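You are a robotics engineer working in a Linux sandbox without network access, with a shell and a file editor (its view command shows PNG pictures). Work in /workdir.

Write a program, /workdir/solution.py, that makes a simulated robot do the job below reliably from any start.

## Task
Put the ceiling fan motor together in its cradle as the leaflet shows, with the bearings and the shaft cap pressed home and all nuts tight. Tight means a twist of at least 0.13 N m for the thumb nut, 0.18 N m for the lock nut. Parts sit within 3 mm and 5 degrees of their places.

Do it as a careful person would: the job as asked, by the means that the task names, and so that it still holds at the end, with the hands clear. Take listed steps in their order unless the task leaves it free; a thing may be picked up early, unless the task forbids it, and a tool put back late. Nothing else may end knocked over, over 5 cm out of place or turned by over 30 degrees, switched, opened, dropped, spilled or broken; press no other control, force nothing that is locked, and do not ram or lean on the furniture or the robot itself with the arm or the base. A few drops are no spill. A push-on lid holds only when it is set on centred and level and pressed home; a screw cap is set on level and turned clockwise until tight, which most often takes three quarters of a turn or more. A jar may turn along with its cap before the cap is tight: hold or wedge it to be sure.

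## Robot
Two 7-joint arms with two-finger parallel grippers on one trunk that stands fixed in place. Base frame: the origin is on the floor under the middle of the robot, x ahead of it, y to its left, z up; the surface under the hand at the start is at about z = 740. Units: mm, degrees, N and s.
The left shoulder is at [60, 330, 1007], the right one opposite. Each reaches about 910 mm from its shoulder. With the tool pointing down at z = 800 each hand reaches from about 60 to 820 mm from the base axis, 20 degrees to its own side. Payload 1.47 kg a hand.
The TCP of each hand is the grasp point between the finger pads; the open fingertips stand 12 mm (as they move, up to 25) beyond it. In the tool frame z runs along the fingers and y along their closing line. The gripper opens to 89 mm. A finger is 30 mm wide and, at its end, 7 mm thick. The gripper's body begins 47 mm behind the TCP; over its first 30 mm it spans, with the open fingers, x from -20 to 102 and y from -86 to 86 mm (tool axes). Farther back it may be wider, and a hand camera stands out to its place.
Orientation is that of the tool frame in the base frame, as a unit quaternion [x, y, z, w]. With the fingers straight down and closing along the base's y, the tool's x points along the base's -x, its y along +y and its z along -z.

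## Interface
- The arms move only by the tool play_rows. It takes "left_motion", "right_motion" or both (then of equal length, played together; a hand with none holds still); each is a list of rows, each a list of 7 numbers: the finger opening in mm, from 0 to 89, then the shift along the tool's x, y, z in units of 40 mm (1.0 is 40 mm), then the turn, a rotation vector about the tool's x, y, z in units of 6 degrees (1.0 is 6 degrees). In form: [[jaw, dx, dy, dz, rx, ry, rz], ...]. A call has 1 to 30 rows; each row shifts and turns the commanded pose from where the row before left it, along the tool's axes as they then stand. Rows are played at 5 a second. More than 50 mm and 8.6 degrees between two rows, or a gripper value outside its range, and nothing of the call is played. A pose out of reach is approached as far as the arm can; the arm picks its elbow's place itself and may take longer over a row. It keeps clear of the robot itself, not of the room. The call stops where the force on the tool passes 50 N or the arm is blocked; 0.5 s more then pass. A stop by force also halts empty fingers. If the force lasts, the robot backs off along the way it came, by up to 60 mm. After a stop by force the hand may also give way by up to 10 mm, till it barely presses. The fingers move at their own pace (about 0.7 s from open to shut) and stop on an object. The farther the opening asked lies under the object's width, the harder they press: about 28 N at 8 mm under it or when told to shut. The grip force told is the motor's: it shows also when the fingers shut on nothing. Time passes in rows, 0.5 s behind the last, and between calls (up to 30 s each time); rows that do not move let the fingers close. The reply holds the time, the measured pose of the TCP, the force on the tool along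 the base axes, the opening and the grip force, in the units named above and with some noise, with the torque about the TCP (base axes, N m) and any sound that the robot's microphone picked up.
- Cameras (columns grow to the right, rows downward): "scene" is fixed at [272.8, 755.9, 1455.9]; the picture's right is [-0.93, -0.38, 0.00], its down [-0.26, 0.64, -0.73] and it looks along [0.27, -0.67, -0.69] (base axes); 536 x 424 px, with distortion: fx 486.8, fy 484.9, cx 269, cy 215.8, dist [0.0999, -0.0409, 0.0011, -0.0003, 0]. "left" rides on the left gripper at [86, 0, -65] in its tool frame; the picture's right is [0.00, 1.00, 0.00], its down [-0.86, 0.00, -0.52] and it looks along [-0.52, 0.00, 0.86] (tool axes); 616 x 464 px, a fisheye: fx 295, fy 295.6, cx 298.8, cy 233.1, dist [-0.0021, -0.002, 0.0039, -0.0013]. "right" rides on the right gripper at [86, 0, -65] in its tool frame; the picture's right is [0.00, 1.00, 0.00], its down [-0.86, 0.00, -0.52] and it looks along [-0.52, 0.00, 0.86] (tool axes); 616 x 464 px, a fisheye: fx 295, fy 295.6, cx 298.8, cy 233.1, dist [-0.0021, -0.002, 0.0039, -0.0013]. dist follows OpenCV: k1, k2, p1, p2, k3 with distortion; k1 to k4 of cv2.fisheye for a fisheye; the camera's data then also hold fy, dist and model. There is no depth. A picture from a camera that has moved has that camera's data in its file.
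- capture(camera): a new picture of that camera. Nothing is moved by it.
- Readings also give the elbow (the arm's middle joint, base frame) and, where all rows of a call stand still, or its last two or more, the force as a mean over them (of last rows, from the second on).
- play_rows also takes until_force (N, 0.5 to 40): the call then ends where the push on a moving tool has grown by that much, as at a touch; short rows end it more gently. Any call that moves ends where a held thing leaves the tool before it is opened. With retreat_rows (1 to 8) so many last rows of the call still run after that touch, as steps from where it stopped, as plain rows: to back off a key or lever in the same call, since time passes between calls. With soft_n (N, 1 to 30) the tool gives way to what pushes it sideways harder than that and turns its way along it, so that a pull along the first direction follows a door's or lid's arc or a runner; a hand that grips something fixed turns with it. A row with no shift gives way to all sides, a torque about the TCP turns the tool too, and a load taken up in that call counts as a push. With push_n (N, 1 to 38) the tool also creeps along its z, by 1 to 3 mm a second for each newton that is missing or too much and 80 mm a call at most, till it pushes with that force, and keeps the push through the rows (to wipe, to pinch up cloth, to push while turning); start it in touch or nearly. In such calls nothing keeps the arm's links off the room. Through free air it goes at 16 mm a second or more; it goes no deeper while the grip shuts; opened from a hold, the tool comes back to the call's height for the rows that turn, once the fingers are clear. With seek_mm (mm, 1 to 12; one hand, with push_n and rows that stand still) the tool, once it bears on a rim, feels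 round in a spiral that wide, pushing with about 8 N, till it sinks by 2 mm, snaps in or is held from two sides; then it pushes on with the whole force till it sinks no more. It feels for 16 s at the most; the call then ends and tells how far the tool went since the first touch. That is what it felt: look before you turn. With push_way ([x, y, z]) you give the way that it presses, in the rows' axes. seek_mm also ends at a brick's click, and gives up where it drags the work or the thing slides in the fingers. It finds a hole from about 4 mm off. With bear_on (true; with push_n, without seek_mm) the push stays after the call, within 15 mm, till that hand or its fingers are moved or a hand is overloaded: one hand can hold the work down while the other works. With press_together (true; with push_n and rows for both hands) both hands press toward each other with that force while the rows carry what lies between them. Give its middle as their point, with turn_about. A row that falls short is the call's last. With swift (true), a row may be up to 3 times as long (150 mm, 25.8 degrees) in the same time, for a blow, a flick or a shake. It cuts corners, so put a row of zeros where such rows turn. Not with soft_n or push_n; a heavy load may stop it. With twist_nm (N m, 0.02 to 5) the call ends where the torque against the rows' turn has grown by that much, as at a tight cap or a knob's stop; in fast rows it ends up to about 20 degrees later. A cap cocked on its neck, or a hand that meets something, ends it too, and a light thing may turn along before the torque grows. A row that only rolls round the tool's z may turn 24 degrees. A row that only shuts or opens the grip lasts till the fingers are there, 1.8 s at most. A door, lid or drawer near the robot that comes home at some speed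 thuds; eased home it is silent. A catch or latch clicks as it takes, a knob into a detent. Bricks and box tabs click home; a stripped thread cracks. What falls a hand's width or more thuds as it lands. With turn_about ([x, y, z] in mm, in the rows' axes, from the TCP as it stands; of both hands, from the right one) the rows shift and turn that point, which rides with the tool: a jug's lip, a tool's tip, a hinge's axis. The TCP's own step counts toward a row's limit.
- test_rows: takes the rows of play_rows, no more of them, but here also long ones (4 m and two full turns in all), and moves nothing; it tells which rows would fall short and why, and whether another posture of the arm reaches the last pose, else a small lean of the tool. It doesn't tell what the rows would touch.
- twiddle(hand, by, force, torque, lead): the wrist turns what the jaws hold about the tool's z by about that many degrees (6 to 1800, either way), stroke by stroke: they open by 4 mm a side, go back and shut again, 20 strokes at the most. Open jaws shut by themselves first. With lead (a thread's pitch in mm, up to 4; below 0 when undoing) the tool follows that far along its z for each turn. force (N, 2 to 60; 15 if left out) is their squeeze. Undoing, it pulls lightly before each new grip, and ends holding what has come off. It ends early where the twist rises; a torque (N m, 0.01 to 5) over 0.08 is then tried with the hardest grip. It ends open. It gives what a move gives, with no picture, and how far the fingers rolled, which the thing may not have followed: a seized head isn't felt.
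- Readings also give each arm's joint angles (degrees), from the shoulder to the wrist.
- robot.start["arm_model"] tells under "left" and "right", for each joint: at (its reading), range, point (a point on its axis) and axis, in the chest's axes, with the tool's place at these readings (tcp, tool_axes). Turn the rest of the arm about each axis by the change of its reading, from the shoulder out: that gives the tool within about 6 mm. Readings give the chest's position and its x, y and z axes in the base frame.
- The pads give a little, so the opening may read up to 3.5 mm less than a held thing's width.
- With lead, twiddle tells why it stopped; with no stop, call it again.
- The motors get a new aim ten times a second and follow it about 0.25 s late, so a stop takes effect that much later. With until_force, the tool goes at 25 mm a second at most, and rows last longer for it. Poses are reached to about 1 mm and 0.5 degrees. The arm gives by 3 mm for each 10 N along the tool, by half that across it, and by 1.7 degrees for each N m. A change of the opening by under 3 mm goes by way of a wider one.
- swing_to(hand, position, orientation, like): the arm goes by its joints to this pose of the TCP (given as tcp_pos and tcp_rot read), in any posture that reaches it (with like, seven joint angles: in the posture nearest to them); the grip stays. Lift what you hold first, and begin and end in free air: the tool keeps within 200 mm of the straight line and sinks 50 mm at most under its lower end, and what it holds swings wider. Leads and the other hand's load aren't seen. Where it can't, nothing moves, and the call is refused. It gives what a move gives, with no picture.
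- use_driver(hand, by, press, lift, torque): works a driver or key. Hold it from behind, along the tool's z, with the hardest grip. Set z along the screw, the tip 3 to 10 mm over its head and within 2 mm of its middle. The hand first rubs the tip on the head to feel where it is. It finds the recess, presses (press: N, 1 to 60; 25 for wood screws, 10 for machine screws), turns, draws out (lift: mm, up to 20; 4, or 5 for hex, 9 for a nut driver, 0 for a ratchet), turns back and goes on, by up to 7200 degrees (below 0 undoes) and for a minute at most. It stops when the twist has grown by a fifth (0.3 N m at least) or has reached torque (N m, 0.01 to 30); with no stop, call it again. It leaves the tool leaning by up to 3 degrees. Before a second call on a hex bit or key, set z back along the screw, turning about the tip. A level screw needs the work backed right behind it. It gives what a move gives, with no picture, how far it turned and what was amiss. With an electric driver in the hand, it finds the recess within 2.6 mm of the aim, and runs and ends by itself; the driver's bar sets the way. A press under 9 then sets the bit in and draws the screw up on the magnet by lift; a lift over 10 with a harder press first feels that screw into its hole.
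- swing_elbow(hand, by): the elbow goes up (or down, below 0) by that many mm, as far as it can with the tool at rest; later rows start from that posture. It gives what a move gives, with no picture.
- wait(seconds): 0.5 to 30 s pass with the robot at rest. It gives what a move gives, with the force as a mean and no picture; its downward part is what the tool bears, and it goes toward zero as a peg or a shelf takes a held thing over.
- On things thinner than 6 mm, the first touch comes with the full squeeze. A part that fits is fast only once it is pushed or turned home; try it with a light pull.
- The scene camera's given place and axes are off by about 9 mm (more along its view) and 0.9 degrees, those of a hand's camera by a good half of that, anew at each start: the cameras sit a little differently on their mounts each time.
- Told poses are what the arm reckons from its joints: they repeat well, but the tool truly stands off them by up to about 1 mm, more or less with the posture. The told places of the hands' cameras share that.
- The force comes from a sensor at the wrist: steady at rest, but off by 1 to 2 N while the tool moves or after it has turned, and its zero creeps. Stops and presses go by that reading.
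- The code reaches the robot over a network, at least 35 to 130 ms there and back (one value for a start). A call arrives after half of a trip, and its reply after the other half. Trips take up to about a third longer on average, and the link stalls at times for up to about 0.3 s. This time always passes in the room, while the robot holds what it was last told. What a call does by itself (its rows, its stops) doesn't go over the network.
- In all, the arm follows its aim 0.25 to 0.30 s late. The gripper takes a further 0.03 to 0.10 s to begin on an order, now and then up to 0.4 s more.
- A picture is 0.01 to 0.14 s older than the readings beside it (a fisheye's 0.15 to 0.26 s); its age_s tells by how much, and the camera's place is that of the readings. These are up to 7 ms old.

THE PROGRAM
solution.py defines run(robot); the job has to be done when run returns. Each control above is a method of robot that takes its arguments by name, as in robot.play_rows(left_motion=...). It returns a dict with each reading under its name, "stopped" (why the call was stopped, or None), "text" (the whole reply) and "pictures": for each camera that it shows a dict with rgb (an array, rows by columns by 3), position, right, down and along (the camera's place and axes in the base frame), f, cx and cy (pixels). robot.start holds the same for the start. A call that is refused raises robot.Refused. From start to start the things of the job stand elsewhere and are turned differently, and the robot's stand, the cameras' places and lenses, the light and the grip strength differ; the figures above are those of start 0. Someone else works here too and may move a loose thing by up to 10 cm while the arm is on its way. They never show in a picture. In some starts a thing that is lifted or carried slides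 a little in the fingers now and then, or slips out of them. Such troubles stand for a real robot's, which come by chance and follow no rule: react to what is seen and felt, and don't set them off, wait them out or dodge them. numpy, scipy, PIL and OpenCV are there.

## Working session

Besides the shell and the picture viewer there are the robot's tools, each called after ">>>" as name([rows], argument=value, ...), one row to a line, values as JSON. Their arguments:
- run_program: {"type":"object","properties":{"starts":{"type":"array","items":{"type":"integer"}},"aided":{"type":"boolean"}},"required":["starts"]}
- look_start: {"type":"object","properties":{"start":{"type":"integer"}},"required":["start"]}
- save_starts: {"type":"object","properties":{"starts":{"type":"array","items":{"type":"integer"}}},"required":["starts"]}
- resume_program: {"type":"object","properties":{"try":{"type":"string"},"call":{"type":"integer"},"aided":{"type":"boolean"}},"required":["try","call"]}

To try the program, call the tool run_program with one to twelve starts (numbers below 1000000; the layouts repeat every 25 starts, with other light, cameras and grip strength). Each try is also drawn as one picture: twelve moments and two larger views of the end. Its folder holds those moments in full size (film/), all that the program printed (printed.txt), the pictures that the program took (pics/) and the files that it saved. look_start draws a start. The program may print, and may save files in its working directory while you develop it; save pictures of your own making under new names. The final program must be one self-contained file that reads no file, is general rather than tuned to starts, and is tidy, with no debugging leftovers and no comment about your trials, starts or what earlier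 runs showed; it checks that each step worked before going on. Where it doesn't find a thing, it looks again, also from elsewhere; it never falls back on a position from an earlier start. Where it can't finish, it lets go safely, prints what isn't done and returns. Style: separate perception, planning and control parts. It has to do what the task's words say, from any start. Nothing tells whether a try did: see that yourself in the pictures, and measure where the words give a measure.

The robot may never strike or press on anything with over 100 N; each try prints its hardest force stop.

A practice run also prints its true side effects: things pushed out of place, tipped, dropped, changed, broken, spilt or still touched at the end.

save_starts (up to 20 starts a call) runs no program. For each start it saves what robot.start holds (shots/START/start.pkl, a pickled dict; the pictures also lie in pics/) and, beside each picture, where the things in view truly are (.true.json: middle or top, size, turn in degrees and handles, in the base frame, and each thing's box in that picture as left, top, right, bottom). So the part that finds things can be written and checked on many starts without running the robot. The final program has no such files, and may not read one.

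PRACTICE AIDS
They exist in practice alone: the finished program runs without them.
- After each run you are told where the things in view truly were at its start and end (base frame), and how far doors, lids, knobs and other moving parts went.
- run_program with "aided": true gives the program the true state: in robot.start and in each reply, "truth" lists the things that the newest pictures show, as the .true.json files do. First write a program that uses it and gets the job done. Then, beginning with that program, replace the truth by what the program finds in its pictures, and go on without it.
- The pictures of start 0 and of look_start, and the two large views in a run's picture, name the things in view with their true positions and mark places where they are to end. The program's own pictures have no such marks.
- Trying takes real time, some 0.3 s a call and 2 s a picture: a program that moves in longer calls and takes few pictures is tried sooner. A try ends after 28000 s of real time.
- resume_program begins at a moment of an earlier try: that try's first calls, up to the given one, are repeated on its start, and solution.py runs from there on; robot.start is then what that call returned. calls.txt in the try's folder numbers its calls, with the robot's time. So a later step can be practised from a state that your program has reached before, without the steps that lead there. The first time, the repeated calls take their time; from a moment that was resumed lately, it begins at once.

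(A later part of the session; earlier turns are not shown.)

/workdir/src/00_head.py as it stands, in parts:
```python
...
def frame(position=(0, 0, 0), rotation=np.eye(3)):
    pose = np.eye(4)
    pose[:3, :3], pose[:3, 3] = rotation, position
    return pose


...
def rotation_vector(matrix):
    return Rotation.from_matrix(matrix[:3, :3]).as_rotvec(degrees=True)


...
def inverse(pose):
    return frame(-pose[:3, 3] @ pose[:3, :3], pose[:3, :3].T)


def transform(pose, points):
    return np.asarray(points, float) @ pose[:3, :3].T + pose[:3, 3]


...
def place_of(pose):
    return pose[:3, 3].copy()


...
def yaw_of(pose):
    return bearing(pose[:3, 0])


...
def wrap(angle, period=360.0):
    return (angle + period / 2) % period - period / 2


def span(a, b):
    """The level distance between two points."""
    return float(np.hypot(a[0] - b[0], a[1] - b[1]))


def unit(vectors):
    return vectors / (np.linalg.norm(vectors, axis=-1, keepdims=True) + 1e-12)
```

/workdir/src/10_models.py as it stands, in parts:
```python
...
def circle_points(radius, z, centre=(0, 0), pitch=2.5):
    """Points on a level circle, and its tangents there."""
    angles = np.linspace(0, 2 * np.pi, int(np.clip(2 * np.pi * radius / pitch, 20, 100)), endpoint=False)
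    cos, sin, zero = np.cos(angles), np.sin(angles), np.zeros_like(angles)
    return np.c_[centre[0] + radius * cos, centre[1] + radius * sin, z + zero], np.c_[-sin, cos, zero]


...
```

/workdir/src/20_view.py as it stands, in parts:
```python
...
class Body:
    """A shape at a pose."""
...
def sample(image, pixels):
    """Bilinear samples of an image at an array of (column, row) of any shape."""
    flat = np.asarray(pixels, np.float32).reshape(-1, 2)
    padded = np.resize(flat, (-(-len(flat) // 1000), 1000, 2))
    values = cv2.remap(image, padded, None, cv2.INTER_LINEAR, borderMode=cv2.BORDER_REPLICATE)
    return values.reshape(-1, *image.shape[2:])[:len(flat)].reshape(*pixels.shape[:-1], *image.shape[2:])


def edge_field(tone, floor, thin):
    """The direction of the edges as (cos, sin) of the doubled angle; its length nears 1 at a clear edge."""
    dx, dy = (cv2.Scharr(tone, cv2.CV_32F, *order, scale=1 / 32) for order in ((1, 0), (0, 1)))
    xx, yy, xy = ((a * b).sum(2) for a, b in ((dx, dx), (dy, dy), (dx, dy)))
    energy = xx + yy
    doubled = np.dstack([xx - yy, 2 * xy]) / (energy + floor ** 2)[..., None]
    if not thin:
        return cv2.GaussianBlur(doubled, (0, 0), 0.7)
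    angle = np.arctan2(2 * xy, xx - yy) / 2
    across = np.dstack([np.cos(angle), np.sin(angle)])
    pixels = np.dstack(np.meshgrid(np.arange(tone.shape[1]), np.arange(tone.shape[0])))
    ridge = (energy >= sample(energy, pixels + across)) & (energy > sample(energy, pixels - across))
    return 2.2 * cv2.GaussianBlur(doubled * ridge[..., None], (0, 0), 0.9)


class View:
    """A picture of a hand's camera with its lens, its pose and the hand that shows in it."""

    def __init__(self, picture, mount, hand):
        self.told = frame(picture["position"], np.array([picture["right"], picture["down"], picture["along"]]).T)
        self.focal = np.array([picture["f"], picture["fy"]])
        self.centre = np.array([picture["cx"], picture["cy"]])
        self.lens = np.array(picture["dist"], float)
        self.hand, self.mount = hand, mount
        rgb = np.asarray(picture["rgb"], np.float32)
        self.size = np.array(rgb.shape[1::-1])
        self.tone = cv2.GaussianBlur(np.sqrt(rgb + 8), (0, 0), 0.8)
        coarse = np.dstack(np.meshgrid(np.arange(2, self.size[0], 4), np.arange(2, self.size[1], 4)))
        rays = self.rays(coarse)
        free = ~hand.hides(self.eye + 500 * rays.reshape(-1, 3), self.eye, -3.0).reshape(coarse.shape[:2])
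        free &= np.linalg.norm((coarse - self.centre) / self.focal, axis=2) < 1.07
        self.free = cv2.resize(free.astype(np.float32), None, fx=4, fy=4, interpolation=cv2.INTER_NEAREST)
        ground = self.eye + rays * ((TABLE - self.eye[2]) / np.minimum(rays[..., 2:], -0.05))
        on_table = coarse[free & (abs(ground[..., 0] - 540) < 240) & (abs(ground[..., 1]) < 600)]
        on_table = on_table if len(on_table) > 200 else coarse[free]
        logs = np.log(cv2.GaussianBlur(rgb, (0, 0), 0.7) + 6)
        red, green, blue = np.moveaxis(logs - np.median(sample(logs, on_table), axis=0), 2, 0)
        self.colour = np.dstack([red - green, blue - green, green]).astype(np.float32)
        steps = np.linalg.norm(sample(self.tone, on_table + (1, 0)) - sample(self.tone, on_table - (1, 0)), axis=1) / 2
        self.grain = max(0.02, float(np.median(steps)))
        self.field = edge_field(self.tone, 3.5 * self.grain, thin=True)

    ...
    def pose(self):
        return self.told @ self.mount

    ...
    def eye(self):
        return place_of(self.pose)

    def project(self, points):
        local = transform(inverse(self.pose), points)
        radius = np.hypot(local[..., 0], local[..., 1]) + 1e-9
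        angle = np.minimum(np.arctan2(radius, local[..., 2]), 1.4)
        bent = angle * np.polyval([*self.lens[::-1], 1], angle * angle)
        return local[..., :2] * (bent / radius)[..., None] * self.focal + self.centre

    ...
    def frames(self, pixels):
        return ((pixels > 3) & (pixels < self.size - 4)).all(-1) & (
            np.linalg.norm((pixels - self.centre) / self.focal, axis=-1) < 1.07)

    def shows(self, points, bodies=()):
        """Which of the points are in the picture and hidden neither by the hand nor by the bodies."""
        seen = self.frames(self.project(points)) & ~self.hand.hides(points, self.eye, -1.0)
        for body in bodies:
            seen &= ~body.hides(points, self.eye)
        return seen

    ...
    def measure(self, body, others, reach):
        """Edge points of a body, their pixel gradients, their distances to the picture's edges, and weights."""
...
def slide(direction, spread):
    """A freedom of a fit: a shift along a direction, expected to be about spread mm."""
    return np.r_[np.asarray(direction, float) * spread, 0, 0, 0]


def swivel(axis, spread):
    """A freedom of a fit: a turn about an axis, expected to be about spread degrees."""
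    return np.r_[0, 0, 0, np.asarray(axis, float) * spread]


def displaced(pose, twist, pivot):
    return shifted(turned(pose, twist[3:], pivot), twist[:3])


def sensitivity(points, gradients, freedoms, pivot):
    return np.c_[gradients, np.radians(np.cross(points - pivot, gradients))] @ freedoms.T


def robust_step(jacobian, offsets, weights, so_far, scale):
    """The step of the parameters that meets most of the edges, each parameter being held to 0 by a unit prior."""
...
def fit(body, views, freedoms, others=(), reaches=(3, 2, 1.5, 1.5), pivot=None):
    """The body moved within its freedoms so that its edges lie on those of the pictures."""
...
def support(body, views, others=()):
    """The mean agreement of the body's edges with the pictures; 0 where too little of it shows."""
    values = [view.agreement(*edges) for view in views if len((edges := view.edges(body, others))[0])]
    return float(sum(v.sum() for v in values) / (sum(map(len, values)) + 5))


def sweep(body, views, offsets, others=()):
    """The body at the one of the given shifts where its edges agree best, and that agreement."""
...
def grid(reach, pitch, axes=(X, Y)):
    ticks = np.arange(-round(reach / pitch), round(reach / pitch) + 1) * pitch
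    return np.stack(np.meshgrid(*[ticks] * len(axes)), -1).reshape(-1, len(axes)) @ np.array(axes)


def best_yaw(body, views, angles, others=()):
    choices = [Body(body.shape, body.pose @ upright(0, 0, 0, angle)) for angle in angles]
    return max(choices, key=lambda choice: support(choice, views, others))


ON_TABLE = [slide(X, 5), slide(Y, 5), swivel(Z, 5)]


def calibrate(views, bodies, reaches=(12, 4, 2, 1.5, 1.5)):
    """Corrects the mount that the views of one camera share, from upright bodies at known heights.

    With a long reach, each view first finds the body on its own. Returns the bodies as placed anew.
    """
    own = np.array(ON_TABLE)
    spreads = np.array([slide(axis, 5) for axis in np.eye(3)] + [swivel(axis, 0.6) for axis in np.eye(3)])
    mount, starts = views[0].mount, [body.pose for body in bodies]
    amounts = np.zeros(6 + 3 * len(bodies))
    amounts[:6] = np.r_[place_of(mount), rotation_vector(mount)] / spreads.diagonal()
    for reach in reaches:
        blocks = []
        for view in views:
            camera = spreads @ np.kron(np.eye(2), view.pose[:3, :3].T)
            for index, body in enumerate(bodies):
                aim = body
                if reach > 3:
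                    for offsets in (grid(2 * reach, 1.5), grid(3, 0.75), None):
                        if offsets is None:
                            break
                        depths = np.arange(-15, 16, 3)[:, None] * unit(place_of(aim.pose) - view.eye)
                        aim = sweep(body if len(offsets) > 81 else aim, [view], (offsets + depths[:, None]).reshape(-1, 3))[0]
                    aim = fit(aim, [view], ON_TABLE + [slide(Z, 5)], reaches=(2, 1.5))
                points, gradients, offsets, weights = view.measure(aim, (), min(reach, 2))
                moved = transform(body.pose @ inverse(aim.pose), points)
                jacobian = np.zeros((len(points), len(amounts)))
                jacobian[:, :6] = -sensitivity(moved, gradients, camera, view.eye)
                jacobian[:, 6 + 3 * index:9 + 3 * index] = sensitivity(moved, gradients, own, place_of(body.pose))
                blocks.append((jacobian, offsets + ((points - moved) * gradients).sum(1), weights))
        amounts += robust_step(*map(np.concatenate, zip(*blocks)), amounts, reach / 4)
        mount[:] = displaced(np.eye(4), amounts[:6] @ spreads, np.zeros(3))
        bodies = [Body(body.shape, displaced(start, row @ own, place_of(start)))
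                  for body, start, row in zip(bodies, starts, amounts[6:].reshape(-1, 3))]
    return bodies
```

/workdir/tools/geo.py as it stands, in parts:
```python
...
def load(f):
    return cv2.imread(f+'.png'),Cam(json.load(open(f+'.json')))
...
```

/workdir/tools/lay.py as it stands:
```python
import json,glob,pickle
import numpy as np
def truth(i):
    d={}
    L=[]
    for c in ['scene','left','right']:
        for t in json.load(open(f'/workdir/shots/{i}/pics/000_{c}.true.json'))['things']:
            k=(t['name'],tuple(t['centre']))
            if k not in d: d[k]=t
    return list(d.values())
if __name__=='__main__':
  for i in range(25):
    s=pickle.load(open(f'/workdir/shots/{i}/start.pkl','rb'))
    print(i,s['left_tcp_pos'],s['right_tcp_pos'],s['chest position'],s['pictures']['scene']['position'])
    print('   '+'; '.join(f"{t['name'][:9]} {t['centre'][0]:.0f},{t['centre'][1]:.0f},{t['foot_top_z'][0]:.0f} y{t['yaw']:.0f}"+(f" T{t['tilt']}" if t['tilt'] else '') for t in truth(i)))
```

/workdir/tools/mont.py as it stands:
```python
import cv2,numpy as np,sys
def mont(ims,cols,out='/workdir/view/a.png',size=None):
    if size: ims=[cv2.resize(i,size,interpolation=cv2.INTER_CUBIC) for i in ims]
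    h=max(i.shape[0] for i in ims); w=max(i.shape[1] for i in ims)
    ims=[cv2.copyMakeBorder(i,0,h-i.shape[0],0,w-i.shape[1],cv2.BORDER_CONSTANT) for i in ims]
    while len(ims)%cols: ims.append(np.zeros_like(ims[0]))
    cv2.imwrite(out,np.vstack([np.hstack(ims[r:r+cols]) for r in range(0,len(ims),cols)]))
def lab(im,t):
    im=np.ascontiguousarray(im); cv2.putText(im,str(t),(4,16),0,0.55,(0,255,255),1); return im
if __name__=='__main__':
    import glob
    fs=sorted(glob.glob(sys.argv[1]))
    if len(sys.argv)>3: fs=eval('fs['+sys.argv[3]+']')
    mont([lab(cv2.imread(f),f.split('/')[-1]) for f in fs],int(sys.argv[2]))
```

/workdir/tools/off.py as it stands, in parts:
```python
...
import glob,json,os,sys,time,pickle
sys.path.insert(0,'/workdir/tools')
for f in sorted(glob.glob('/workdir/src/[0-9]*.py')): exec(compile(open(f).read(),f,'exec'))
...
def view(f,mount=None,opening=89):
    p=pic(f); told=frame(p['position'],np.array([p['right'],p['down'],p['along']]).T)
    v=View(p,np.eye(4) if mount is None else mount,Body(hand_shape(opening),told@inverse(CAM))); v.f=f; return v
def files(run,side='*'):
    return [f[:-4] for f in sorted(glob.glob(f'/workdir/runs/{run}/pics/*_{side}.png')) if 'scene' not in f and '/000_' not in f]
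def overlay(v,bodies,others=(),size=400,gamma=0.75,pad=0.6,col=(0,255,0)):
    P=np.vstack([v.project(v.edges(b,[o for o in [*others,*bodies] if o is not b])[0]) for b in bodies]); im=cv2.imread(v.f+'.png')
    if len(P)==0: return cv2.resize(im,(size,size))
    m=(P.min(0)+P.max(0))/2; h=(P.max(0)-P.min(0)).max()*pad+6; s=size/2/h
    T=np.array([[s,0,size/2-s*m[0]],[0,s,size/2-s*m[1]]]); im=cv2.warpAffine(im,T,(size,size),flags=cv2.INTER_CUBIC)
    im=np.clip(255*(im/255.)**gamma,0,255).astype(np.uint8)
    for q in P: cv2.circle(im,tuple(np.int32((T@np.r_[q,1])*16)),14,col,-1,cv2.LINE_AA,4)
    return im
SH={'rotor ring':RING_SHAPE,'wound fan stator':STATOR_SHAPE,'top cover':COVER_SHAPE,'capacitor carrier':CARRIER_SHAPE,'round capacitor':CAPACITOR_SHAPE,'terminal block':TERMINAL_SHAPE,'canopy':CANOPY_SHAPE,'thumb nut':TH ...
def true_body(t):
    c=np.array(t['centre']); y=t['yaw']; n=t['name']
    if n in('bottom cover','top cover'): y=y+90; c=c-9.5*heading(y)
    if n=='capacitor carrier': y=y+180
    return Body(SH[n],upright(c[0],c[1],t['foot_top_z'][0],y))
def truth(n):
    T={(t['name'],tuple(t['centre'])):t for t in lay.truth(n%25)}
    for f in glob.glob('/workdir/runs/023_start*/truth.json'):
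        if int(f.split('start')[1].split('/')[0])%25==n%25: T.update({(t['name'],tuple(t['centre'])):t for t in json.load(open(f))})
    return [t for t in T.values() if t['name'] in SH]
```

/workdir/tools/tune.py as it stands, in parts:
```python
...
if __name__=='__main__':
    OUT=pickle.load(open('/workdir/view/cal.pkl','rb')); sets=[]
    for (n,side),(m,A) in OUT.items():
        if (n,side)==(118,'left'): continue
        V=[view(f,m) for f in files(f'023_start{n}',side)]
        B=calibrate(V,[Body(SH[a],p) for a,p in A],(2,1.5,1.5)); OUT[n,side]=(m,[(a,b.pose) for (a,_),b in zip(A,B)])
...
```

```bash
cd /workdir; cat > /tmp/t6.py <<'EOF'
import sys; sys.path.insert(0,'/workdir/tools')
from off import *
OUT=pickle.load(open('/workdir/view/cal.pkl','rb')); D={}
for (n,side),(m,A) in OUT.items():
    B=[Body(SH[a],p) for a,p in A]
    for f in files(f'023_start{n}',side):
        v=view(f,m)
        for (a,_),b in zip(A,B):
            d=v.eye-place_of(b.pose)
            if np.linalg.norm(d)>520: continue
            for r,z,c in b.shape.paint:
                P=transform(b.pose,circle_points(r,z)[0]); P=P[v.shows(P,B)]
                if len(P)>4: D.setdefault((c,a,r),[]).append([*np.median(sample(v.colour,v.project(P)),0),np.degrees(np.arccos(d[2]/np.linalg.norm(d)))])
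        P=np.c_[np.random.uniform(300,760,60),np.random.uniform(-450,450,60),np.full(60,740.)]; P=P[v.shows(P,B)&(np.linalg.norm(P-v.eye,axis=1)<520)]
        P=P[[min(span(p,place_of(b.pose)) for b in B)>75 for p in P]] if len(P) else P
        if len(P):
            for p,c in zip(P,sample(v.colour,v.project(P))): d=v.eye-p; D.setdefault(('table','',0),[]).append([*c,np.degrees(np.arccos(d[2]/np.linalg.norm(d)))])
for k in sorted(D):
    a=np.array(D[k]); s=''
    for sel in (a[:,3]<22,a[:,3]>=22):
        if sel.sum()>2: q=np.percentile(a[sel,:3],[4,50,96],axis=0); s+=' | '+'  '.join('%.2f %.2f %.2f;'%tuple(q[:,i]) for i in range(3))
    print('%-7s %-12s %4.1f'%(k[0],k[1][:12],k[2]),s)
EOF
python3 /tmp/t6.py
```

```text
black   round capaci  7.0  | 0.01 0.04 0.05;  0.03 0.04 0.05;  -0.74 -0.44 -0.22; | 0.04 0.06 0.10;  0.02 0.04 0.07;  -1.29 -0.90 -0.61;
black   shaft cap     6.0  | 0.02 0.05 0.05;  0.05 0.06 0.06;  -0.84 -0.69 -0.57; | 0.01 0.04 0.06;  0.04 0.06 0.08;  -1.01 -0.84 -0.68;
black   shaft cap     9.7  | -0.01 0.01 0.02;  0.01 0.02 0.03;  -1.11 -0.70 -0.34; | -0.03 0.01 0.03;  -0.01 0.02 0.04;  -1.53 -1.21 -0.85;
blue    blue bearing 12.3  | -0.19 -0.11 -0.02;  0.20 0.40 0.48;  -0.45 -0.25 0.08; | -0.22 -0.16 -0.07;  0.31 0.46 0.53;  -0.64 -0.47 -0.12;
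brass   thumb nut     6.0  | -0.02 0.06 0.22;  -0.58 -0.19 0.05;  0.00 0.48 0.72; | 0.05 0.24 0.33;  -0.60 -0.54 -0.06;  -0.81 -0.27 0.58;
brass   thumb nut     9.5  | 0.04 0.09 0.14;  -0.37 -0.25 -0.03;  -0.50 -0.19 0.37; | 0.08 0.12 0.15;  -0.47 -0.36 -0.27;  -0.65 -0.43 -0.25;
copper  wound fan st 32.0  | 0.32 0.43 0.50;  -0.22 -0.18 -0.12;  -0.85 -0.69 -0.61; | 0.49 0.56 0.61;  -0.31 -0.27 -0.21;  -1.00 -0.88 -0.74;
cream   bottom cover 63.0  | 0.08 0.10 0.11;  -0.12 -0.11 -0.08;  0.20 0.30 0.42; | 0.06 0.10 0.12;  -0.14 -0.12 -0.08;  0.17 0.25 0.41;
cream   canopy       11.0  | 0.04 0.11 0.12;  -0.19 -0.16 -0.08;  0.23 0.41 0.51; | 0.05 0.12 0.14;  -0.20 -0.19 -0.15;  0.29 0.37 0.59;
cream   canopy       32.0  | 0.07 0.10 0.12;  -0.18 -0.16 -0.10;  0.26 0.37 0.48; | 0.05 0.12 0.14;  -0.20 -0.20 -0.15;  0.27 0.36 0.58;
cream   canopy       50.0  | 0.11 0.12 0.13;  -0.18 -0.16 -0.14;  -0.42 -0.16 0.07; | 0.09 0.13 0.14;  -0.24 -0.21 -0.16;  -0.48 -0.19 0.04;
cream   top cover    14.0  | 0.05 0.11 0.13;  -0.16 -0.14 -0.04;  0.37 0.46 0.56; | 0.04 0.09 0.12;  -0.18 -0.16 -0.08;  0.35 0.44 0.62;
cream   top cover    30.0  | 0.08 0.12 0.12;  -0.17 -0.14 -0.08;  0.30 0.42 0.48; | 0.06 0.12 0.14;  -0.21 -0.18 -0.14;  0.22 0.36 0.52;
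cream   top cover    52.0  | 0.12 0.13 0.14;  -0.21 -0.20 -0.19;  0.29 0.34 0.41; | 0.05 0.12 0.14;  -0.20 -0.19 -0.14;  0.23 0.36 0.56;
orange  terminal blo  6.0  | 0.21 0.33 0.54;  -0.57 -0.36 -0.16;  -0.03 0.14 0.29; | 0.41 0.51 0.59;  -0.69 -0.61 -0.47;  -0.19 -0.06 0.17;
red     red bearing  11.0  | 0.28 0.49 0.73;  -0.05 -0.00 0.02;  -0.51 -0.18 0.09; | 0.41 0.72 0.85;  -0.08 -0.05 -0.00;  -0.80 -0.53 -0.12;
slate   capacitor ca 48.0  | 0.00 0.01 0.02;  0.04 0.05 0.06;  -0.06 0.02 0.06; | -0.01 0.01 0.02;  0.05 0.06 0.07;  -0.40 -0.10 0.09;
steel   bottom cover 35.0  | 0.03 0.04 0.08;  0.01 0.02 0.06;  0.26 0.44 0.58; | 0.03 0.05 0.07;  -0.00 0.01 0.02;  -0.22 0.14 0.44;
steel   lock nut      8.5  | 0.03 0.07 0.12;  -0.00 0.02 0.06;  0.01 0.43 0.68; | 0.05 0.12 0.21;  -0.03 -0.00 0.03;  -0.82 -0.47 0.42;
steel   rotor ring   53.5  | 0.03 0.05 0.08;  0.02 0.03 0.06;  0.47 0.50 0.59; | 0.03 0.06 0.08;  0.01 0.02 0.04;  -0.07 0.15 0.61;
table                 0.0  | -0.03 -0.00 0.17;  -0.02 0.01 0.02;  -0.30 0.04 0.22; | -0.03 -0.01 0.08;  -0.04 0.00 0.01;  -0.34 0.02 0.20;
```

```bash
cd /workdir/src && python3 - <<'EOF'
s=open('20_view.py').read()
i=s.index('def edge_field'); j=s.index('class View')
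s=s[:i]+'''def edge_field(tone, floor):
    """Along the ridges of the edges, their direction as (cos, sin) of the doubled angle; elsewhere 0."""
    dx, dy = (cv2.Scharr(tone, cv2.CV_32F, *order, scale=1 / 32) for order in ((1, 0), (0, 1)))
    xx, yy, xy = ((a * b).sum(2) for a, b in ((dx, dx), (dy, dy), (dx, dy)))
    energy, angle = xx + yy, np.arctan2(2 * xy, xx - yy) / 2
    across = np.dstack([np.cos(angle), np.sin(angle)])
    pixels = np.dstack(np.meshgrid(np.arange(tone.shape[1]), np.arange(tone.shape[0])))
    ridge = (energy >= sample(energy, pixels + across)) & (energy > sample(energy, pixels - across))
    doubled = np.dstack([xx - yy, 2 * xy]) * (ridge / (energy + floor ** 2))[..., None]
    return 2.2 * cv2.GaussianBlur(doubled, (0, 0), 0.9)


'''+s[j:]
s=s.replace(", thin=True)",")")
i=s.index('ON_TABLE = ')
s=s[:i]+'''ON_TABLE = [slide(X, 5), slide(Y, 5), swivel(Z, 5)]


def as_seen(body, view):
    """Where a camera that may sit well off its told place shows the body."""
    for reach, pitch in ((30, 1.5), (3, 0.75)):
        depths = np.arange(-18, 19, 3)[:, None, None] * unit(place_of(body.pose) - view.eye)
        body = sweep(body, [view], (grid(reach, pitch) + depths).reshape(-1, 3))[0]
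    return fit(body, [view], ON_TABLE + [slide(Z, 5)], reaches=(2, 1.5))


def calibrate(views, bodies, rough):
    """Corrects the mount that the views of one camera share, from upright bodies at known heights.

    Returns the bodies as placed anew. If rough, each view first finds them on its own.
    """
    own = np.array(ON_TABLE) * (3 if rough else 1)
    spreads = np.array([slide(X, 4), slide(Y, 4), slide(Z, 8)] + [swivel(axis, 0.6) for axis in np.eye(3)])
    mount, starts = views[0].mount, [body.pose for body in bodies]
    amounts = np.zeros(6 + 3 * len(bodies))
    amounts[:6] = np.r_[place_of(mount), rotation_vector(mount)] / spreads.diagonal()
    for alone in (rough, False, False, False):
        blocks = []
        for view in views:
            camera = spreads @ np.kron(np.eye(2), view.pose[:3, :3].T)
            for index, body in enumerate(bodies):
                seen = as_seen(body, view) if alone else body
                points, gradients, offsets, weights = view.measure(seen, (), 1.5)
                moved = transform(body.pose @ inverse(seen.pose), points)
                jacobian = np.zeros((len(points), len(amounts)))
                jacobian[:, :6] = -sensitivity(moved, gradients, camera, view.eye)
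                jacobian[:, 6 + 3 * index:9 + 3 * index] = sensitivity(moved, gradients, own, place_of(body.pose))
                blocks.append((jacobian, offsets + ((points - moved) * gradients).sum(1), weights))
        amounts += robust_step(*map(np.concatenate, zip(*blocks)), amounts, 5.0 if alone else 0.4)
        mount[:] = displaced(np.eye(4), amounts[:6] @ spreads, np.zeros(3))
        bodies = [Body(body.shape, displaced(start, row @ own, place_of(start)))
                  for body, start, row in zip(bodies, starts, amounts[6:].reshape(-1, 3))]
    return bodies
'''
open('20_view.py','w').write(s)
EOF
cat > 12_kinds.py <<'EOF'


@dataclass
class Kind:
    """A kind of part. period is the turn after which it looks the same, 0 if it is round."""
    name: str
    shape: Shape
    radius: float
    height: float
    period: float = 0.0
    count: int = 1
    floors: tuple = (TABLE,)


BASE = Kind("bottom cover", BASE_SHAPE, 84, 46, 120, floors=(TABLE + 8,))
RED = Kind("red bearing", RED_SHAPE, 16, 10)
RING = Kind("rotor ring", RING_SHAPE, 60, 16)
STATOR = Kind("stator", STATOR_SHAPE, 46, 150, floors=(TABLE + 10, TABLE))
BLUE = Kind("blue bearing", BLUE_SHAPE, 17.5, 11)
COVER = Kind("top cover", COVER_SHAPE, 84, 40, 120)
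THUMB = Kind("thumb nut", THUMB_SHAPE, 10, 25, count=3)
CARRIER = Kind("carrier", CARRIER_SHAPE, 52, 16, 360)
LOCK = Kind("lock nut", LOCK_SHAPE, 12, 14)
TERMINAL = Kind("terminal block", TERMINAL_SHAPE, 17, 24, 180)
CAPACITOR = Kind("capacitor", CAPACITOR_SHAPE, 13.5, 45)
CANOPY = Kind("canopy", CANOPY_SHAPE, 51, 69)
CAP = Kind("shaft cap", CAP_SHAPE, 10, 14)
LOOSE_KINDS = (RED, RING, STATOR, BLUE, COVER, THUMB, CARRIER, LOCK, TERMINAL, CAPACITOR, CANOPY, CAP)

# Ranges of log(red / green), log(blue / green) and log(green), each less that of the table.
COLOURS = {
    "table": ((-0.03, 0.03), (-0.03, 0.02), (-0.7, 0.4)),
    "black": ((-0.02, 0.09), (-0.01, 0.10), (-2.5, -0.55)),
    "blue": ((-0.45, -0.05), (0.25, 0.90), (-1.2, 0.1)),
    "brass": ((0.04, 0.33), (-0.80, -0.22), (-1.2, 0.8)),
    "copper": ((0.35, 0.90), (-0.55, -0.12), (-1.4, 0.0)),
    "cream": ((0.05, 0.16), (-0.26, -0.08), (-0.5, 0.8)),
    "orange": ((0.28, 0.80), (-0.95, -0.30), (-0.7, 0.4)),
    "red": ((0.35, 1.30), (-0.14, 0.05), (-1.4, 0.1)),
    "slate": ((-0.01, 0.04), (0.045, 0.10), (-0.6, 0.25)),
    "steel": ((0.04, 0.20), (-0.02, 0.06), (-0.9, 0.8)),
}
EOF
cat > 22_find.py <<'EOF'


# ======================================================================================
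# Perception: finding the parts on the table
# ======================================================================================

WORKSPACE = ((220.0, 960.0), (-620.0, 620.0))
VIEW_RANGE = 620.0


@dataclass
class Part:
    """A part as last seen. merit, from 0 to 1, is how well it matched the pictures."""
    kind: Kind
    pose: np.ndarray
    merit: float = 0.0

    @property
    def body(self):
        return Body(self.kind.shape, self.pose)

    @property
    def place(self):
        return place_of(self.pose)


def likeness(colours, name):
    """From 0 to 1: how well sampled colours fit a named one."""
    low, high = np.array(COLOURS[name], np.float32).T
    excess = np.maximum(np.maximum(low - colours, colours - high), 0) / np.float32((0.02, 0.02, 0.15))
    return np.exp(-0.5 * (excess * excess).sum(-1))


def paint_match(body, views, others=()):
    values = [np.zeros(1)]
    for radius, z, name in body.shape.paint:
        points = transform(body.pose, circle_points(radius, z)[0])
        for view in views:
            seen = points[view.shows(points, [body, *others])]
            if len(seen):
                values.append(likeness(sample(view.colour, view.project(seen)), name))
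    return float(np.concatenate(values).mean())


def merit(body, views, others=()):
    return support(body, views, others) * (0.5 + 0.5 * paint_match(body, views, others))


def table_cells(region, pitch):
    xs, ys = (np.arange(low, high, pitch) for low, high in region)
    return np.stack(np.meshgrid(xs, ys, [0.0], indexing="ij"), -1)[:, :, 0]


def seen_as(view, points, name):
    """How much these points look like a named colour, and whether the view can tell."""
    pixels = view.project(points)
    tells = view.frames(pixels) * sample(view.free, pixels) * (np.linalg.norm(points - view.eye, axis=-1) < VIEW_RANGE)
    return likeness(sample(view.colour, pixels), name) * tells, tells


class ColourMaps:
    """The mean look of level planes over a region of the table, from several views."""
    PITCH = 3.0

    def __init__(self, views, region):
        self.views, self.cells, self.planes = views, table_cells(region, self.PITCH), {}

    def ring(self, radius, z, name):
        """For each cell, how much a ring about it looks like the named colour."""
        if (z, name) not in self.planes:
            self.planes[z, name] = np.sum([seen_as(view, self.cells + z * Z, name) for view in self.views], axis=0)
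        ticks = np.arange(-(radius // self.PITCH) - 1, radius // self.PITCH + 2) * self.PITCH
        kernel = np.clip(1 - abs(np.hypot(ticks[:, None], ticks) - radius) / self.PITCH, 0, 1)
        like, tells = (cv2.filter2D(plane, -1, kernel / kernel.sum()) for plane in self.planes[z, name])
        return like / (tells + 0.1)

    def peaks(self, kind, floor, count):
        paint = np.mean([self.ring(radius, floor + z, name) for radius, z, name in kind.shape.paint], axis=0)
        score = paint * (0.1 + self.ring(kind.radius + 9, TABLE, "table"))
        tops = (score == ndimage.maximum_filter(score, 9)) & (score > 0.06)
        return self.cells[tops][np.argsort(-score[tops])[:count]] + floor * Z


def good_views(views, point, count=5):
    """The views that show a point best: near ones that have it in the clear."""
    clear = [v for v in views if v.shows(point + grid(12, 12)).all() and np.linalg.norm(v.eye - point) < VIEW_RANGE]
    return sorted(clear, key=lambda view: np.linalg.norm(view.eye - point))[:count]


def settle(kind, pose, views, reach, others=(), any_yaw=False):
    """The upright part that the views show within reach of a pose."""
    body = Body(kind.shape, pose)
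    pitch = min(np.linalg.norm(view.eye - place_of(pose)) for view in views) / 260
    for _ in range(2 if any_yaw and kind.period else 1):
        body = sweep(body, views, grid(reach, pitch), others)[0]
        if any_yaw and kind.period:
            body = best_yaw(body, views[:3], np.arange(0, kind.period, 240 / kind.radius), others)
    body = fit(body, views, ON_TABLE, others, (2, 1.5, 1.5))
    return Part(kind, body.pose, merit(body, views, others))


def candidates(kind, maps, count):
    found = []
    for floor in kind.floors:
        for point in maps.peaks(kind, floor, count):
            if views := good_views(maps.views, point + kind.shape.paint[0][1] * Z):
                found.append(settle(kind, frame(point), views, 6 + kind.radius / 6, any_yaw=True))
    return sorted(found, key=lambda part: -part.merit)


def find_parts(views, wanted, known=(), region=WORKSPACE, least=0.25):
    """The best matches for a list of kinds, that keep clear of each other and of the known parts."""
    maps, found = ColourMaps(views, region), []
    kinds = {kind.name: kind for kind in wanted}.values()
    for part in sorted((c for kind in kinds for c in candidates(kind, maps, 3 + kind.count)), key=lambda c: -c.merit):
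        vacant = sum(kind is part.kind for kind in wanted) > sum(other.kind is part.kind for other in found)
        apart = all(span(part.place, other.place) > 0.7 * (part.kind.radius + other.kind.radius)
                    for other in [*found, *known])
        if vacant and apart and part.merit > least:
            found.append(part)
    return found
EOF
cd /workdir; cat >> tools/off.py <<'EOF'
KN={'rotor ring':RING,'wound fan stator':STATOR,'top cover':COVER,'capacitor carrier':CARRIER,'round capacitor':CAPACITOR,'terminal block':TERMINAL,'canopy':CANOPY,'thumb nut':THUMB,'red bearing':RED,'blue bearing':BLUE,'lock nut':LOCK,'shaft cap':CAP,'bottom cover':BASE}
EOF
cat > /tmp/t7.py <<'EOF'
import sys; sys.path.insert(0,'/workdir/tools')
from off import *
for n in map(int,sys.argv[1:]):
    T=truth(n); t0=time.time(); VV={s:[view(f,m) for f in files(f'023_start{n}',s)] for s,m in(('left',np.eye(4)),('right',np.eye(4)))}
    c=candidates(BASE,ColourMaps(VV['left'][:4],WORKSPACE),4); print(n,[(np.round(p.place[:2]),round(yaw_of(p.pose)),round(p.merit,2)) for p in c],'%.1f'%(time.time()-t0))
    for V in VV.values(): B=calibrate(V[4:],[c[0].body],True)
    V=VV['left']+VV['right']; maps=ColourMaps(V,WORKSPACE); t0=time.time(); s=''
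    for k in LOOSE_KINDS:
        tb=[true_body(t) for t in T if KN[t['name']] is k]; c=candidates(k,maps,3+k.count); s+=k.name[:7]+':'
        for p in c[:k.count+1]:
            d=min([(span(p.place,place_of(b.pose))+abs(p.place[2]-b.pose[2,3]),wrap(yaw_of(p.pose)-yaw_of(b.pose),k.period or 1)) for b in tb] or [(99,0)])
            s+=' %.2f%s'%(p.merit,('*'+('%.0f'%d[1] if k.period else '')) if d[0]<4 else '')
        s+='; '
    print('   ',s,'%.1f'%(time.time()-t0),flush=True)
EOF
(python3 /tmp/t7.py 112 113 114 115 > /tmp/a.txt & python3 /tmp/t7.py 116 117 118 119 > /tmp/b.txt; wait); cat /tmp/a.txt /tmp/b.txt
```

```text
112 [(array([581.,  73.]), 0, 0.41), (array([465., 303.]), 12, 0.11), (array([ 835., -373.]), 33, 0.06), (array([845., 531.]), 99, 0.04)] 3.1
    red bea: 0.79* 0.14; rotor r: 0.54* 0.11; stator: 0.46* 0.31; blue be: 0.47*; top cov: 0.47*-1 0.17; thumb n: 0.44* 0.43* 0.32* 0.11; carrier: 0.49*1 0.10; lock nu: 0.68* 0.41; termina: 0.10 0.06; capacit: 0.06 0.01; canopy: 0.59* 0.13; shaft c: 0.53* 0.45;  13.9
113 [(array([581.,  76.]), 0, 0.52), (array([ 832., -370.]), 37, 0.07), (array([832., 596.]), 0, 0.04), (array([831., 564.]), 0, 0.03)] 3.3
    red bea: 0.69* 0.13; rotor r: 0.68* 0.12; stator: 0.41* 0.32; blue be: 0.69* 0.02; top cov: 0.60*0 0.11; thumb n: 0.53* 0.49* 0.33* 0.07; carrier: 0.57*0 0.04; lock nu: 0.13 0.11; termina: 0.51*1 0.12; capacit: 0.03 0.01; canopy: 0.55* 0.15; shaft c: 0.61* 0.03;  14.5
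114 [(array([585., 126.]), 0, 0.56), (array([ 840., -320.]), 156, 0.08), (array([833., 659.]), 125, 0.05), (array([831., 634.]), 0, 0.05)] 2.8
    red bea: 0.49* 0.13; rotor r: 0.63* 0.09; stator: 0.38* 0.31; blue be: 0.64*; top cov: 0.49*0 0.11; thumb n: 0.33* 0.33* 0.26* 0.09; carrier: 0.46*2 0.06; lock nu: 0.46* 0.37; termina: 0.10*-40 0.07; capacit: 0.01 0.00; canopy: 0.53* 0.13; shaft c: 0.64* 0.29;  13.1
115 [(array([584.,  68.]), 0, 0.45), (array([525., 261.]), 34, 0.12), (array([835.,   8.]), 0, 0.05), (array([843., 553.]), 0, 0.03)] 2.9
    red bea: 0.48* 0.14; rotor r: 0.50* 0.08; stator: 0.33* 0.29; blue be: 0.52*; top cov: 0.52*-0 0.11; thumb n: 0.38* 0.27* 0.22 0.06; carrier: 0.49*-1 0.02; lock nu: 0.35 0.19; termina: 0.17 0.12; capacit: 0.03 0.01; canopy: 0.40* 0.18; shaft c: 0.46 0.03;  12.2
116 [(array([588.,  65.]), 0, 0.53), (array([825., 288.]), 6, 0.06), (array([839., 575.]), 0, 0.04), (array([851., 587.]), 113, 0.04)] 3.2
    red bea: 0.60* 0.12; rotor r: 0.67* 0.19; stator: 0.33* 0.28; blue be: 0.47*; top cov: 0.53*-0 0.13; thumb n: 0.41* 0.31* 0.20* 0.07; carrier: 0.52*0 0.08; lock nu: 0.57* 0.37; termina: 0.38*-1 0.09; capacit: -0.01 -0.01; canopy: 0.47* 0.15; shaft c: 0.47* 0.06;  14.6
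117 [(array([584., 126.]), 1, 0.29), (array([837., 642.]), 124, 0.06), (array([ 858., -331.]), 11, 0.05), (array([820., 635.]), 14, 0.04)] 3.1
    red bea: 0.47* 0.11; rotor r: 0.62* 0.10; stator: 0.29* 0.21; blue be: 0.62*; top cov: 0.41*0 0.10; thumb n: 0.54* 0.42* 0.21* 0.11; carrier: 0.47*0 0.07; lock nu: 0.48* 0.17; termina: 0.32*-0 0.13; capacit: 0.05 0.04; canopy: 0.49* 0.12; shaft c: 0.53 0.23;  14.8
118 [(array([581., 113.]), 1, 0.35), (array([455., 321.]), 80, 0.14), (array([829., 630.]), 0, 0.06), (array([851., 637.]), 15, 0.04)] 3.1
    red bea: 0.50* 0.14; rotor r: 0.52* 0.09; stator: 0.33* 0.25; blue be: 0.49*; top cov: 0.52*0 0.10; thumb n: 0.62* 0.57* 0.48* 0.11; carrier: 0.43*1 0.03; lock nu: 0.50* 0.36; termina: 0.09 0.09; capacit: 0.04 0.03; canopy: 0.41* 0.18; shaft c: 0.61* 0.25;  14.0
119 [(array([587., -24.]), 0, 0.42), (array([459., 149.]), 103, 0.09), (array([854., 131.]), 128, 0.06), (array([817., 454.]), 111, 0.05)] 3.1
    red bea: 0.60* 0.18; rotor r: 0.62* 0.10; stator: 0.36* 0.28; blue be: 0.56*; top cov: 0.52*-1 0.11; thumb n: 0.61* 0.55* 0.46* 0.05; carrier: 0.47*0 0.03; lock nu: 0.49* 0.37; termina: 0.47*-1 0.14; capacit: 0.06 0.04; canopy: 0.58* 0.16; shaft c: 0.61* 0.04;  12.3
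```

```bash
cd /workdir; cat > /tmp/t8.py <<'EOF'
import sys; sys.path.insert(0,'/workdir/tools')
from off import *
OUT=pickle.load(open('/workdir/view/cal.pkl','rb')); ims=[]
for n in range(112,120):
    T=truth(n); V=[view(f,OUT[n,s][0]) for s in('left','right') for f in files(f'023_start{n}',s)]; s=''
    for t in T:
        k=KN[t['name']]
        if k not in (CAPACITOR,TERMINAL,LOCK,CAP): continue
        b=true_body(t); P=place_of(b.pose); maps=ColourMaps(V,((P[0]-60,P[0]+61),(P[1]-60,P[1]+61)))
        g=good_views(V,P+k.shape.paint[0][1]*Z); p=settle(k,b.pose,g,3)
        s+='%s(%d,%d) paint %.2f sur %.2f sup %.2f pm %.2f nv%d; '%(k.name[:6],*P[:2],maps.ring(k.shape.paint[0][0],740+k.shape.paint[0][1],k.shape.paint[0][2])[20,20],maps.ring(k.radius+9,740,'table')[20,20],support(p.body,g),paint_match(p.body,g),len(g))
        if n in(112,113) and k is not CAP: ims+=[overlay(v,[p.body],size=180,pad=0.8) for v in g]
    print(n,s)
mont(ims,10)
EOF
python3 /tmp/t8.py
```

```text
112 capaci(870,-124) paint 0.95 sur 0.86 sup 0.43 pm 0.97 nv5; termin(759,59) paint 0.93 sur 0.82 sup 0.55 pm 0.99 nv5; lock n(443,66) paint 0.98 sur 0.94 sup 0.70 pm 0.97 nv5; shaft (551,-322) paint 0.96 sur 0.92 sup 0.68 pm 0.93 nv5; 
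113 capaci(702,4) paint 0.84 sur 0.82 sup 0.57 pm 0.81 nv5; termin(703,-83) paint 0.93 sur 0.75 sup 0.51 pm 0.98 nv5; lock n(376,-280) paint 0.82 sur 0.82 sup 0.58 pm 0.86 nv5; shaft (452,-241) paint 0.97 sur 0.90 sup 0.74 pm 0.96 nv5; 
114 capaci(722,10) paint 0.86 sur 0.82 sup 0.45 pm 0.94 nv5; termin(401,-36) paint 0.84 sur 0.81 sup 0.44 pm 0.80 nv5; lock n(473,-188) paint 0.98 sur 0.86 sup 0.56 pm 0.99 nv5; shaft (483,133) paint 0.98 sur 0.91 sup 0.71 pm 0.97 nv5; 
115 capaci(710,-225) paint 0.86 sur 0.85 sup 0.47 pm 0.80 nv5; termin(439,-107) paint 0.82 sur 0.80 sup 0.47 pm 0.79 nv5; lock n(838,-202) paint 0.75 sur 0.73 sup 0.52 pm 0.75 nv5; shaft (492,-160) paint 0.97 sur 0.97 sup 0.75 pm 0.89 nv5; 
116 capaci(868,-152) paint 0.77 sur 0.72 sup 0.32 pm 0.86 nv5; termin(669,-58) paint 0.94 sur 0.84 sup 0.44 pm 0.99 nv5; lock n(667,-157) paint 0.95 sur 0.88 sup 0.58 pm 0.95 nv5; shaft (422,-175) paint 0.94 sur 0.91 sup 0.65 pm 0.97 nv5; 
117 capaci(403,90) paint 0.81 sur 0.87 sup 0.44 pm 0.89 nv5; termin(338,-48) paint 0.81 sur 0.76 sup 0.44 pm 0.83 nv5; lock n(466,-52) paint 0.90 sur 0.91 sup 0.61 pm 0.85 nv5; shaft (742,41) paint 0.84 sur 0.89 sup 0.74 pm 0.97 nv5; 
118 capaci(608,-34) paint 0.87 sur 0.80 sup 0.45 pm 0.99 nv5; termin(725,-75) paint 0.91 sur 0.69 sup 0.41 pm 0.79 nv5; lock n(534,-106) paint 0.97 sur 0.91 sup 0.63 pm 0.98 nv5; shaft (699,183) paint 0.98 sur 0.98 sup 0.78 pm 0.97 nv5; 
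119 capaci(723,-275) paint 0.91 sur 0.86 sup 0.47 pm 0.83 nv5; termin(438,-34) paint 0.87 sur 0.86 sup 0.51 pm 0.98 nv5; lock n(816,-285) paint 0.91 sur 0.78 sup 0.62 pm 0.89 nv5; shaft (383,-183) paint 0.96 sur 0.93 sup 0.68 pm 0.96 nv5; 
```

View /workdir/view/a.png

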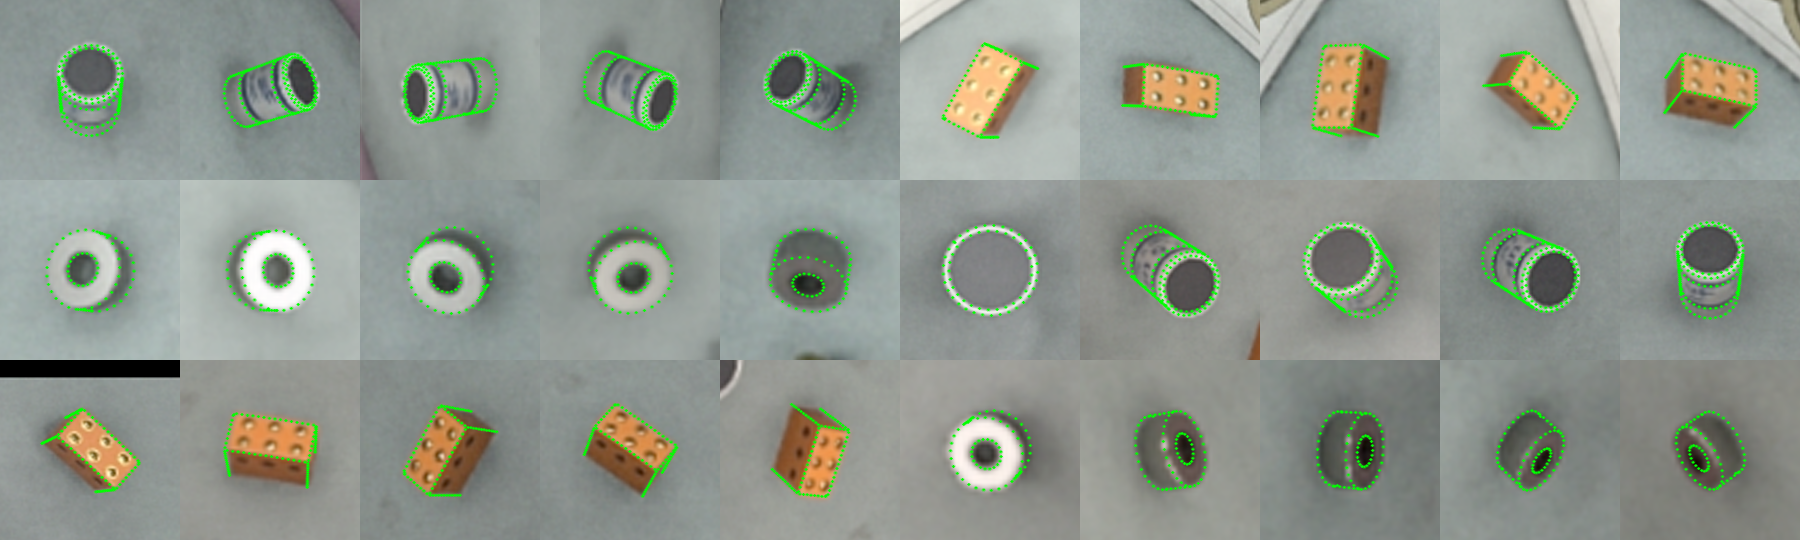

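```bash
cd /workdir; cat > /tmp/t9.py <<'EOF'
import sys; sys.path.insert(0,'/workdir/tools')
from off import *
OUT=pickle.load(open('/workdir/view/cal.pkl','rb')); ims=[]
for n in (112,113):
    T=truth(n); V=[view(f,OUT[n,s][0]) for s in('left','right') for f in files(f'023_start{n}',s)]; maps=ColourMaps(V,WORKSPACE)
    for k in (CAPACITOR,TERMINAL,LOCK):
        print(n,k.name,[t['centre'][:2] for t in T if KN[t['name']] is k],[tuple(int(c) for c in p[:2]) for p in maps.peaks(k,740,10)])
        r,z,c=k.shape.paint[0]; sc=maps.ring(r,740+z,c)*(0.1+maps.ring(k.radius+9,740,'table'))
        ims.append(lab(np.dstack([np.uint8(np.clip(sc[::-1,::-1],0,1)*255)]*3),k.name))
mont(ims,3,size=(560,335))
EOF
python3 /tmp/t9.py
```

```text
112 capacitor [[870.0, -124.0]] [(220, -11), (220, -185), (220, 19), (220, 124), (220, -164), (220, -71), (220, 217), (220, 280), (220, 190), (220, 241)]
112 terminal block [[759.0, 59.0]] [(760, 58), (532, -497), (472, -497), (505, -500), (463, -584), (613, -221), (460, -545), (583, 484), (547, -581), (622, -326)]
112 lock nut [[443.0, 66.0]] [(442, 67), (508, 502), (958, -605), (934, -620), (802, 523), (802, -374), (661, 394), (805, -542), (655, 415), (805, -485)]
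113 capacitor [[702.0, 4.0]] [(220, 193), (220, 328), (220, 133), (220, -17), (220, 103), (223, 43), (220, -212), (220, 232), (220, -188), (220, -167)]
113 terminal block [[703.0, -83.0]] [(703, -83), (472, -497), (529, -497), (700, -227), (463, -578), (394, -86), (583, 481), (547, -566), (706, 151), (703, 199)]
113 lock nut [[376.0, -280.0]] [(508, 502), (376, -281), (784, 412), (778, 391), (676, 418), (805, 523), (718, 364), (958, -578), (703, 4), (691, 379)]
```

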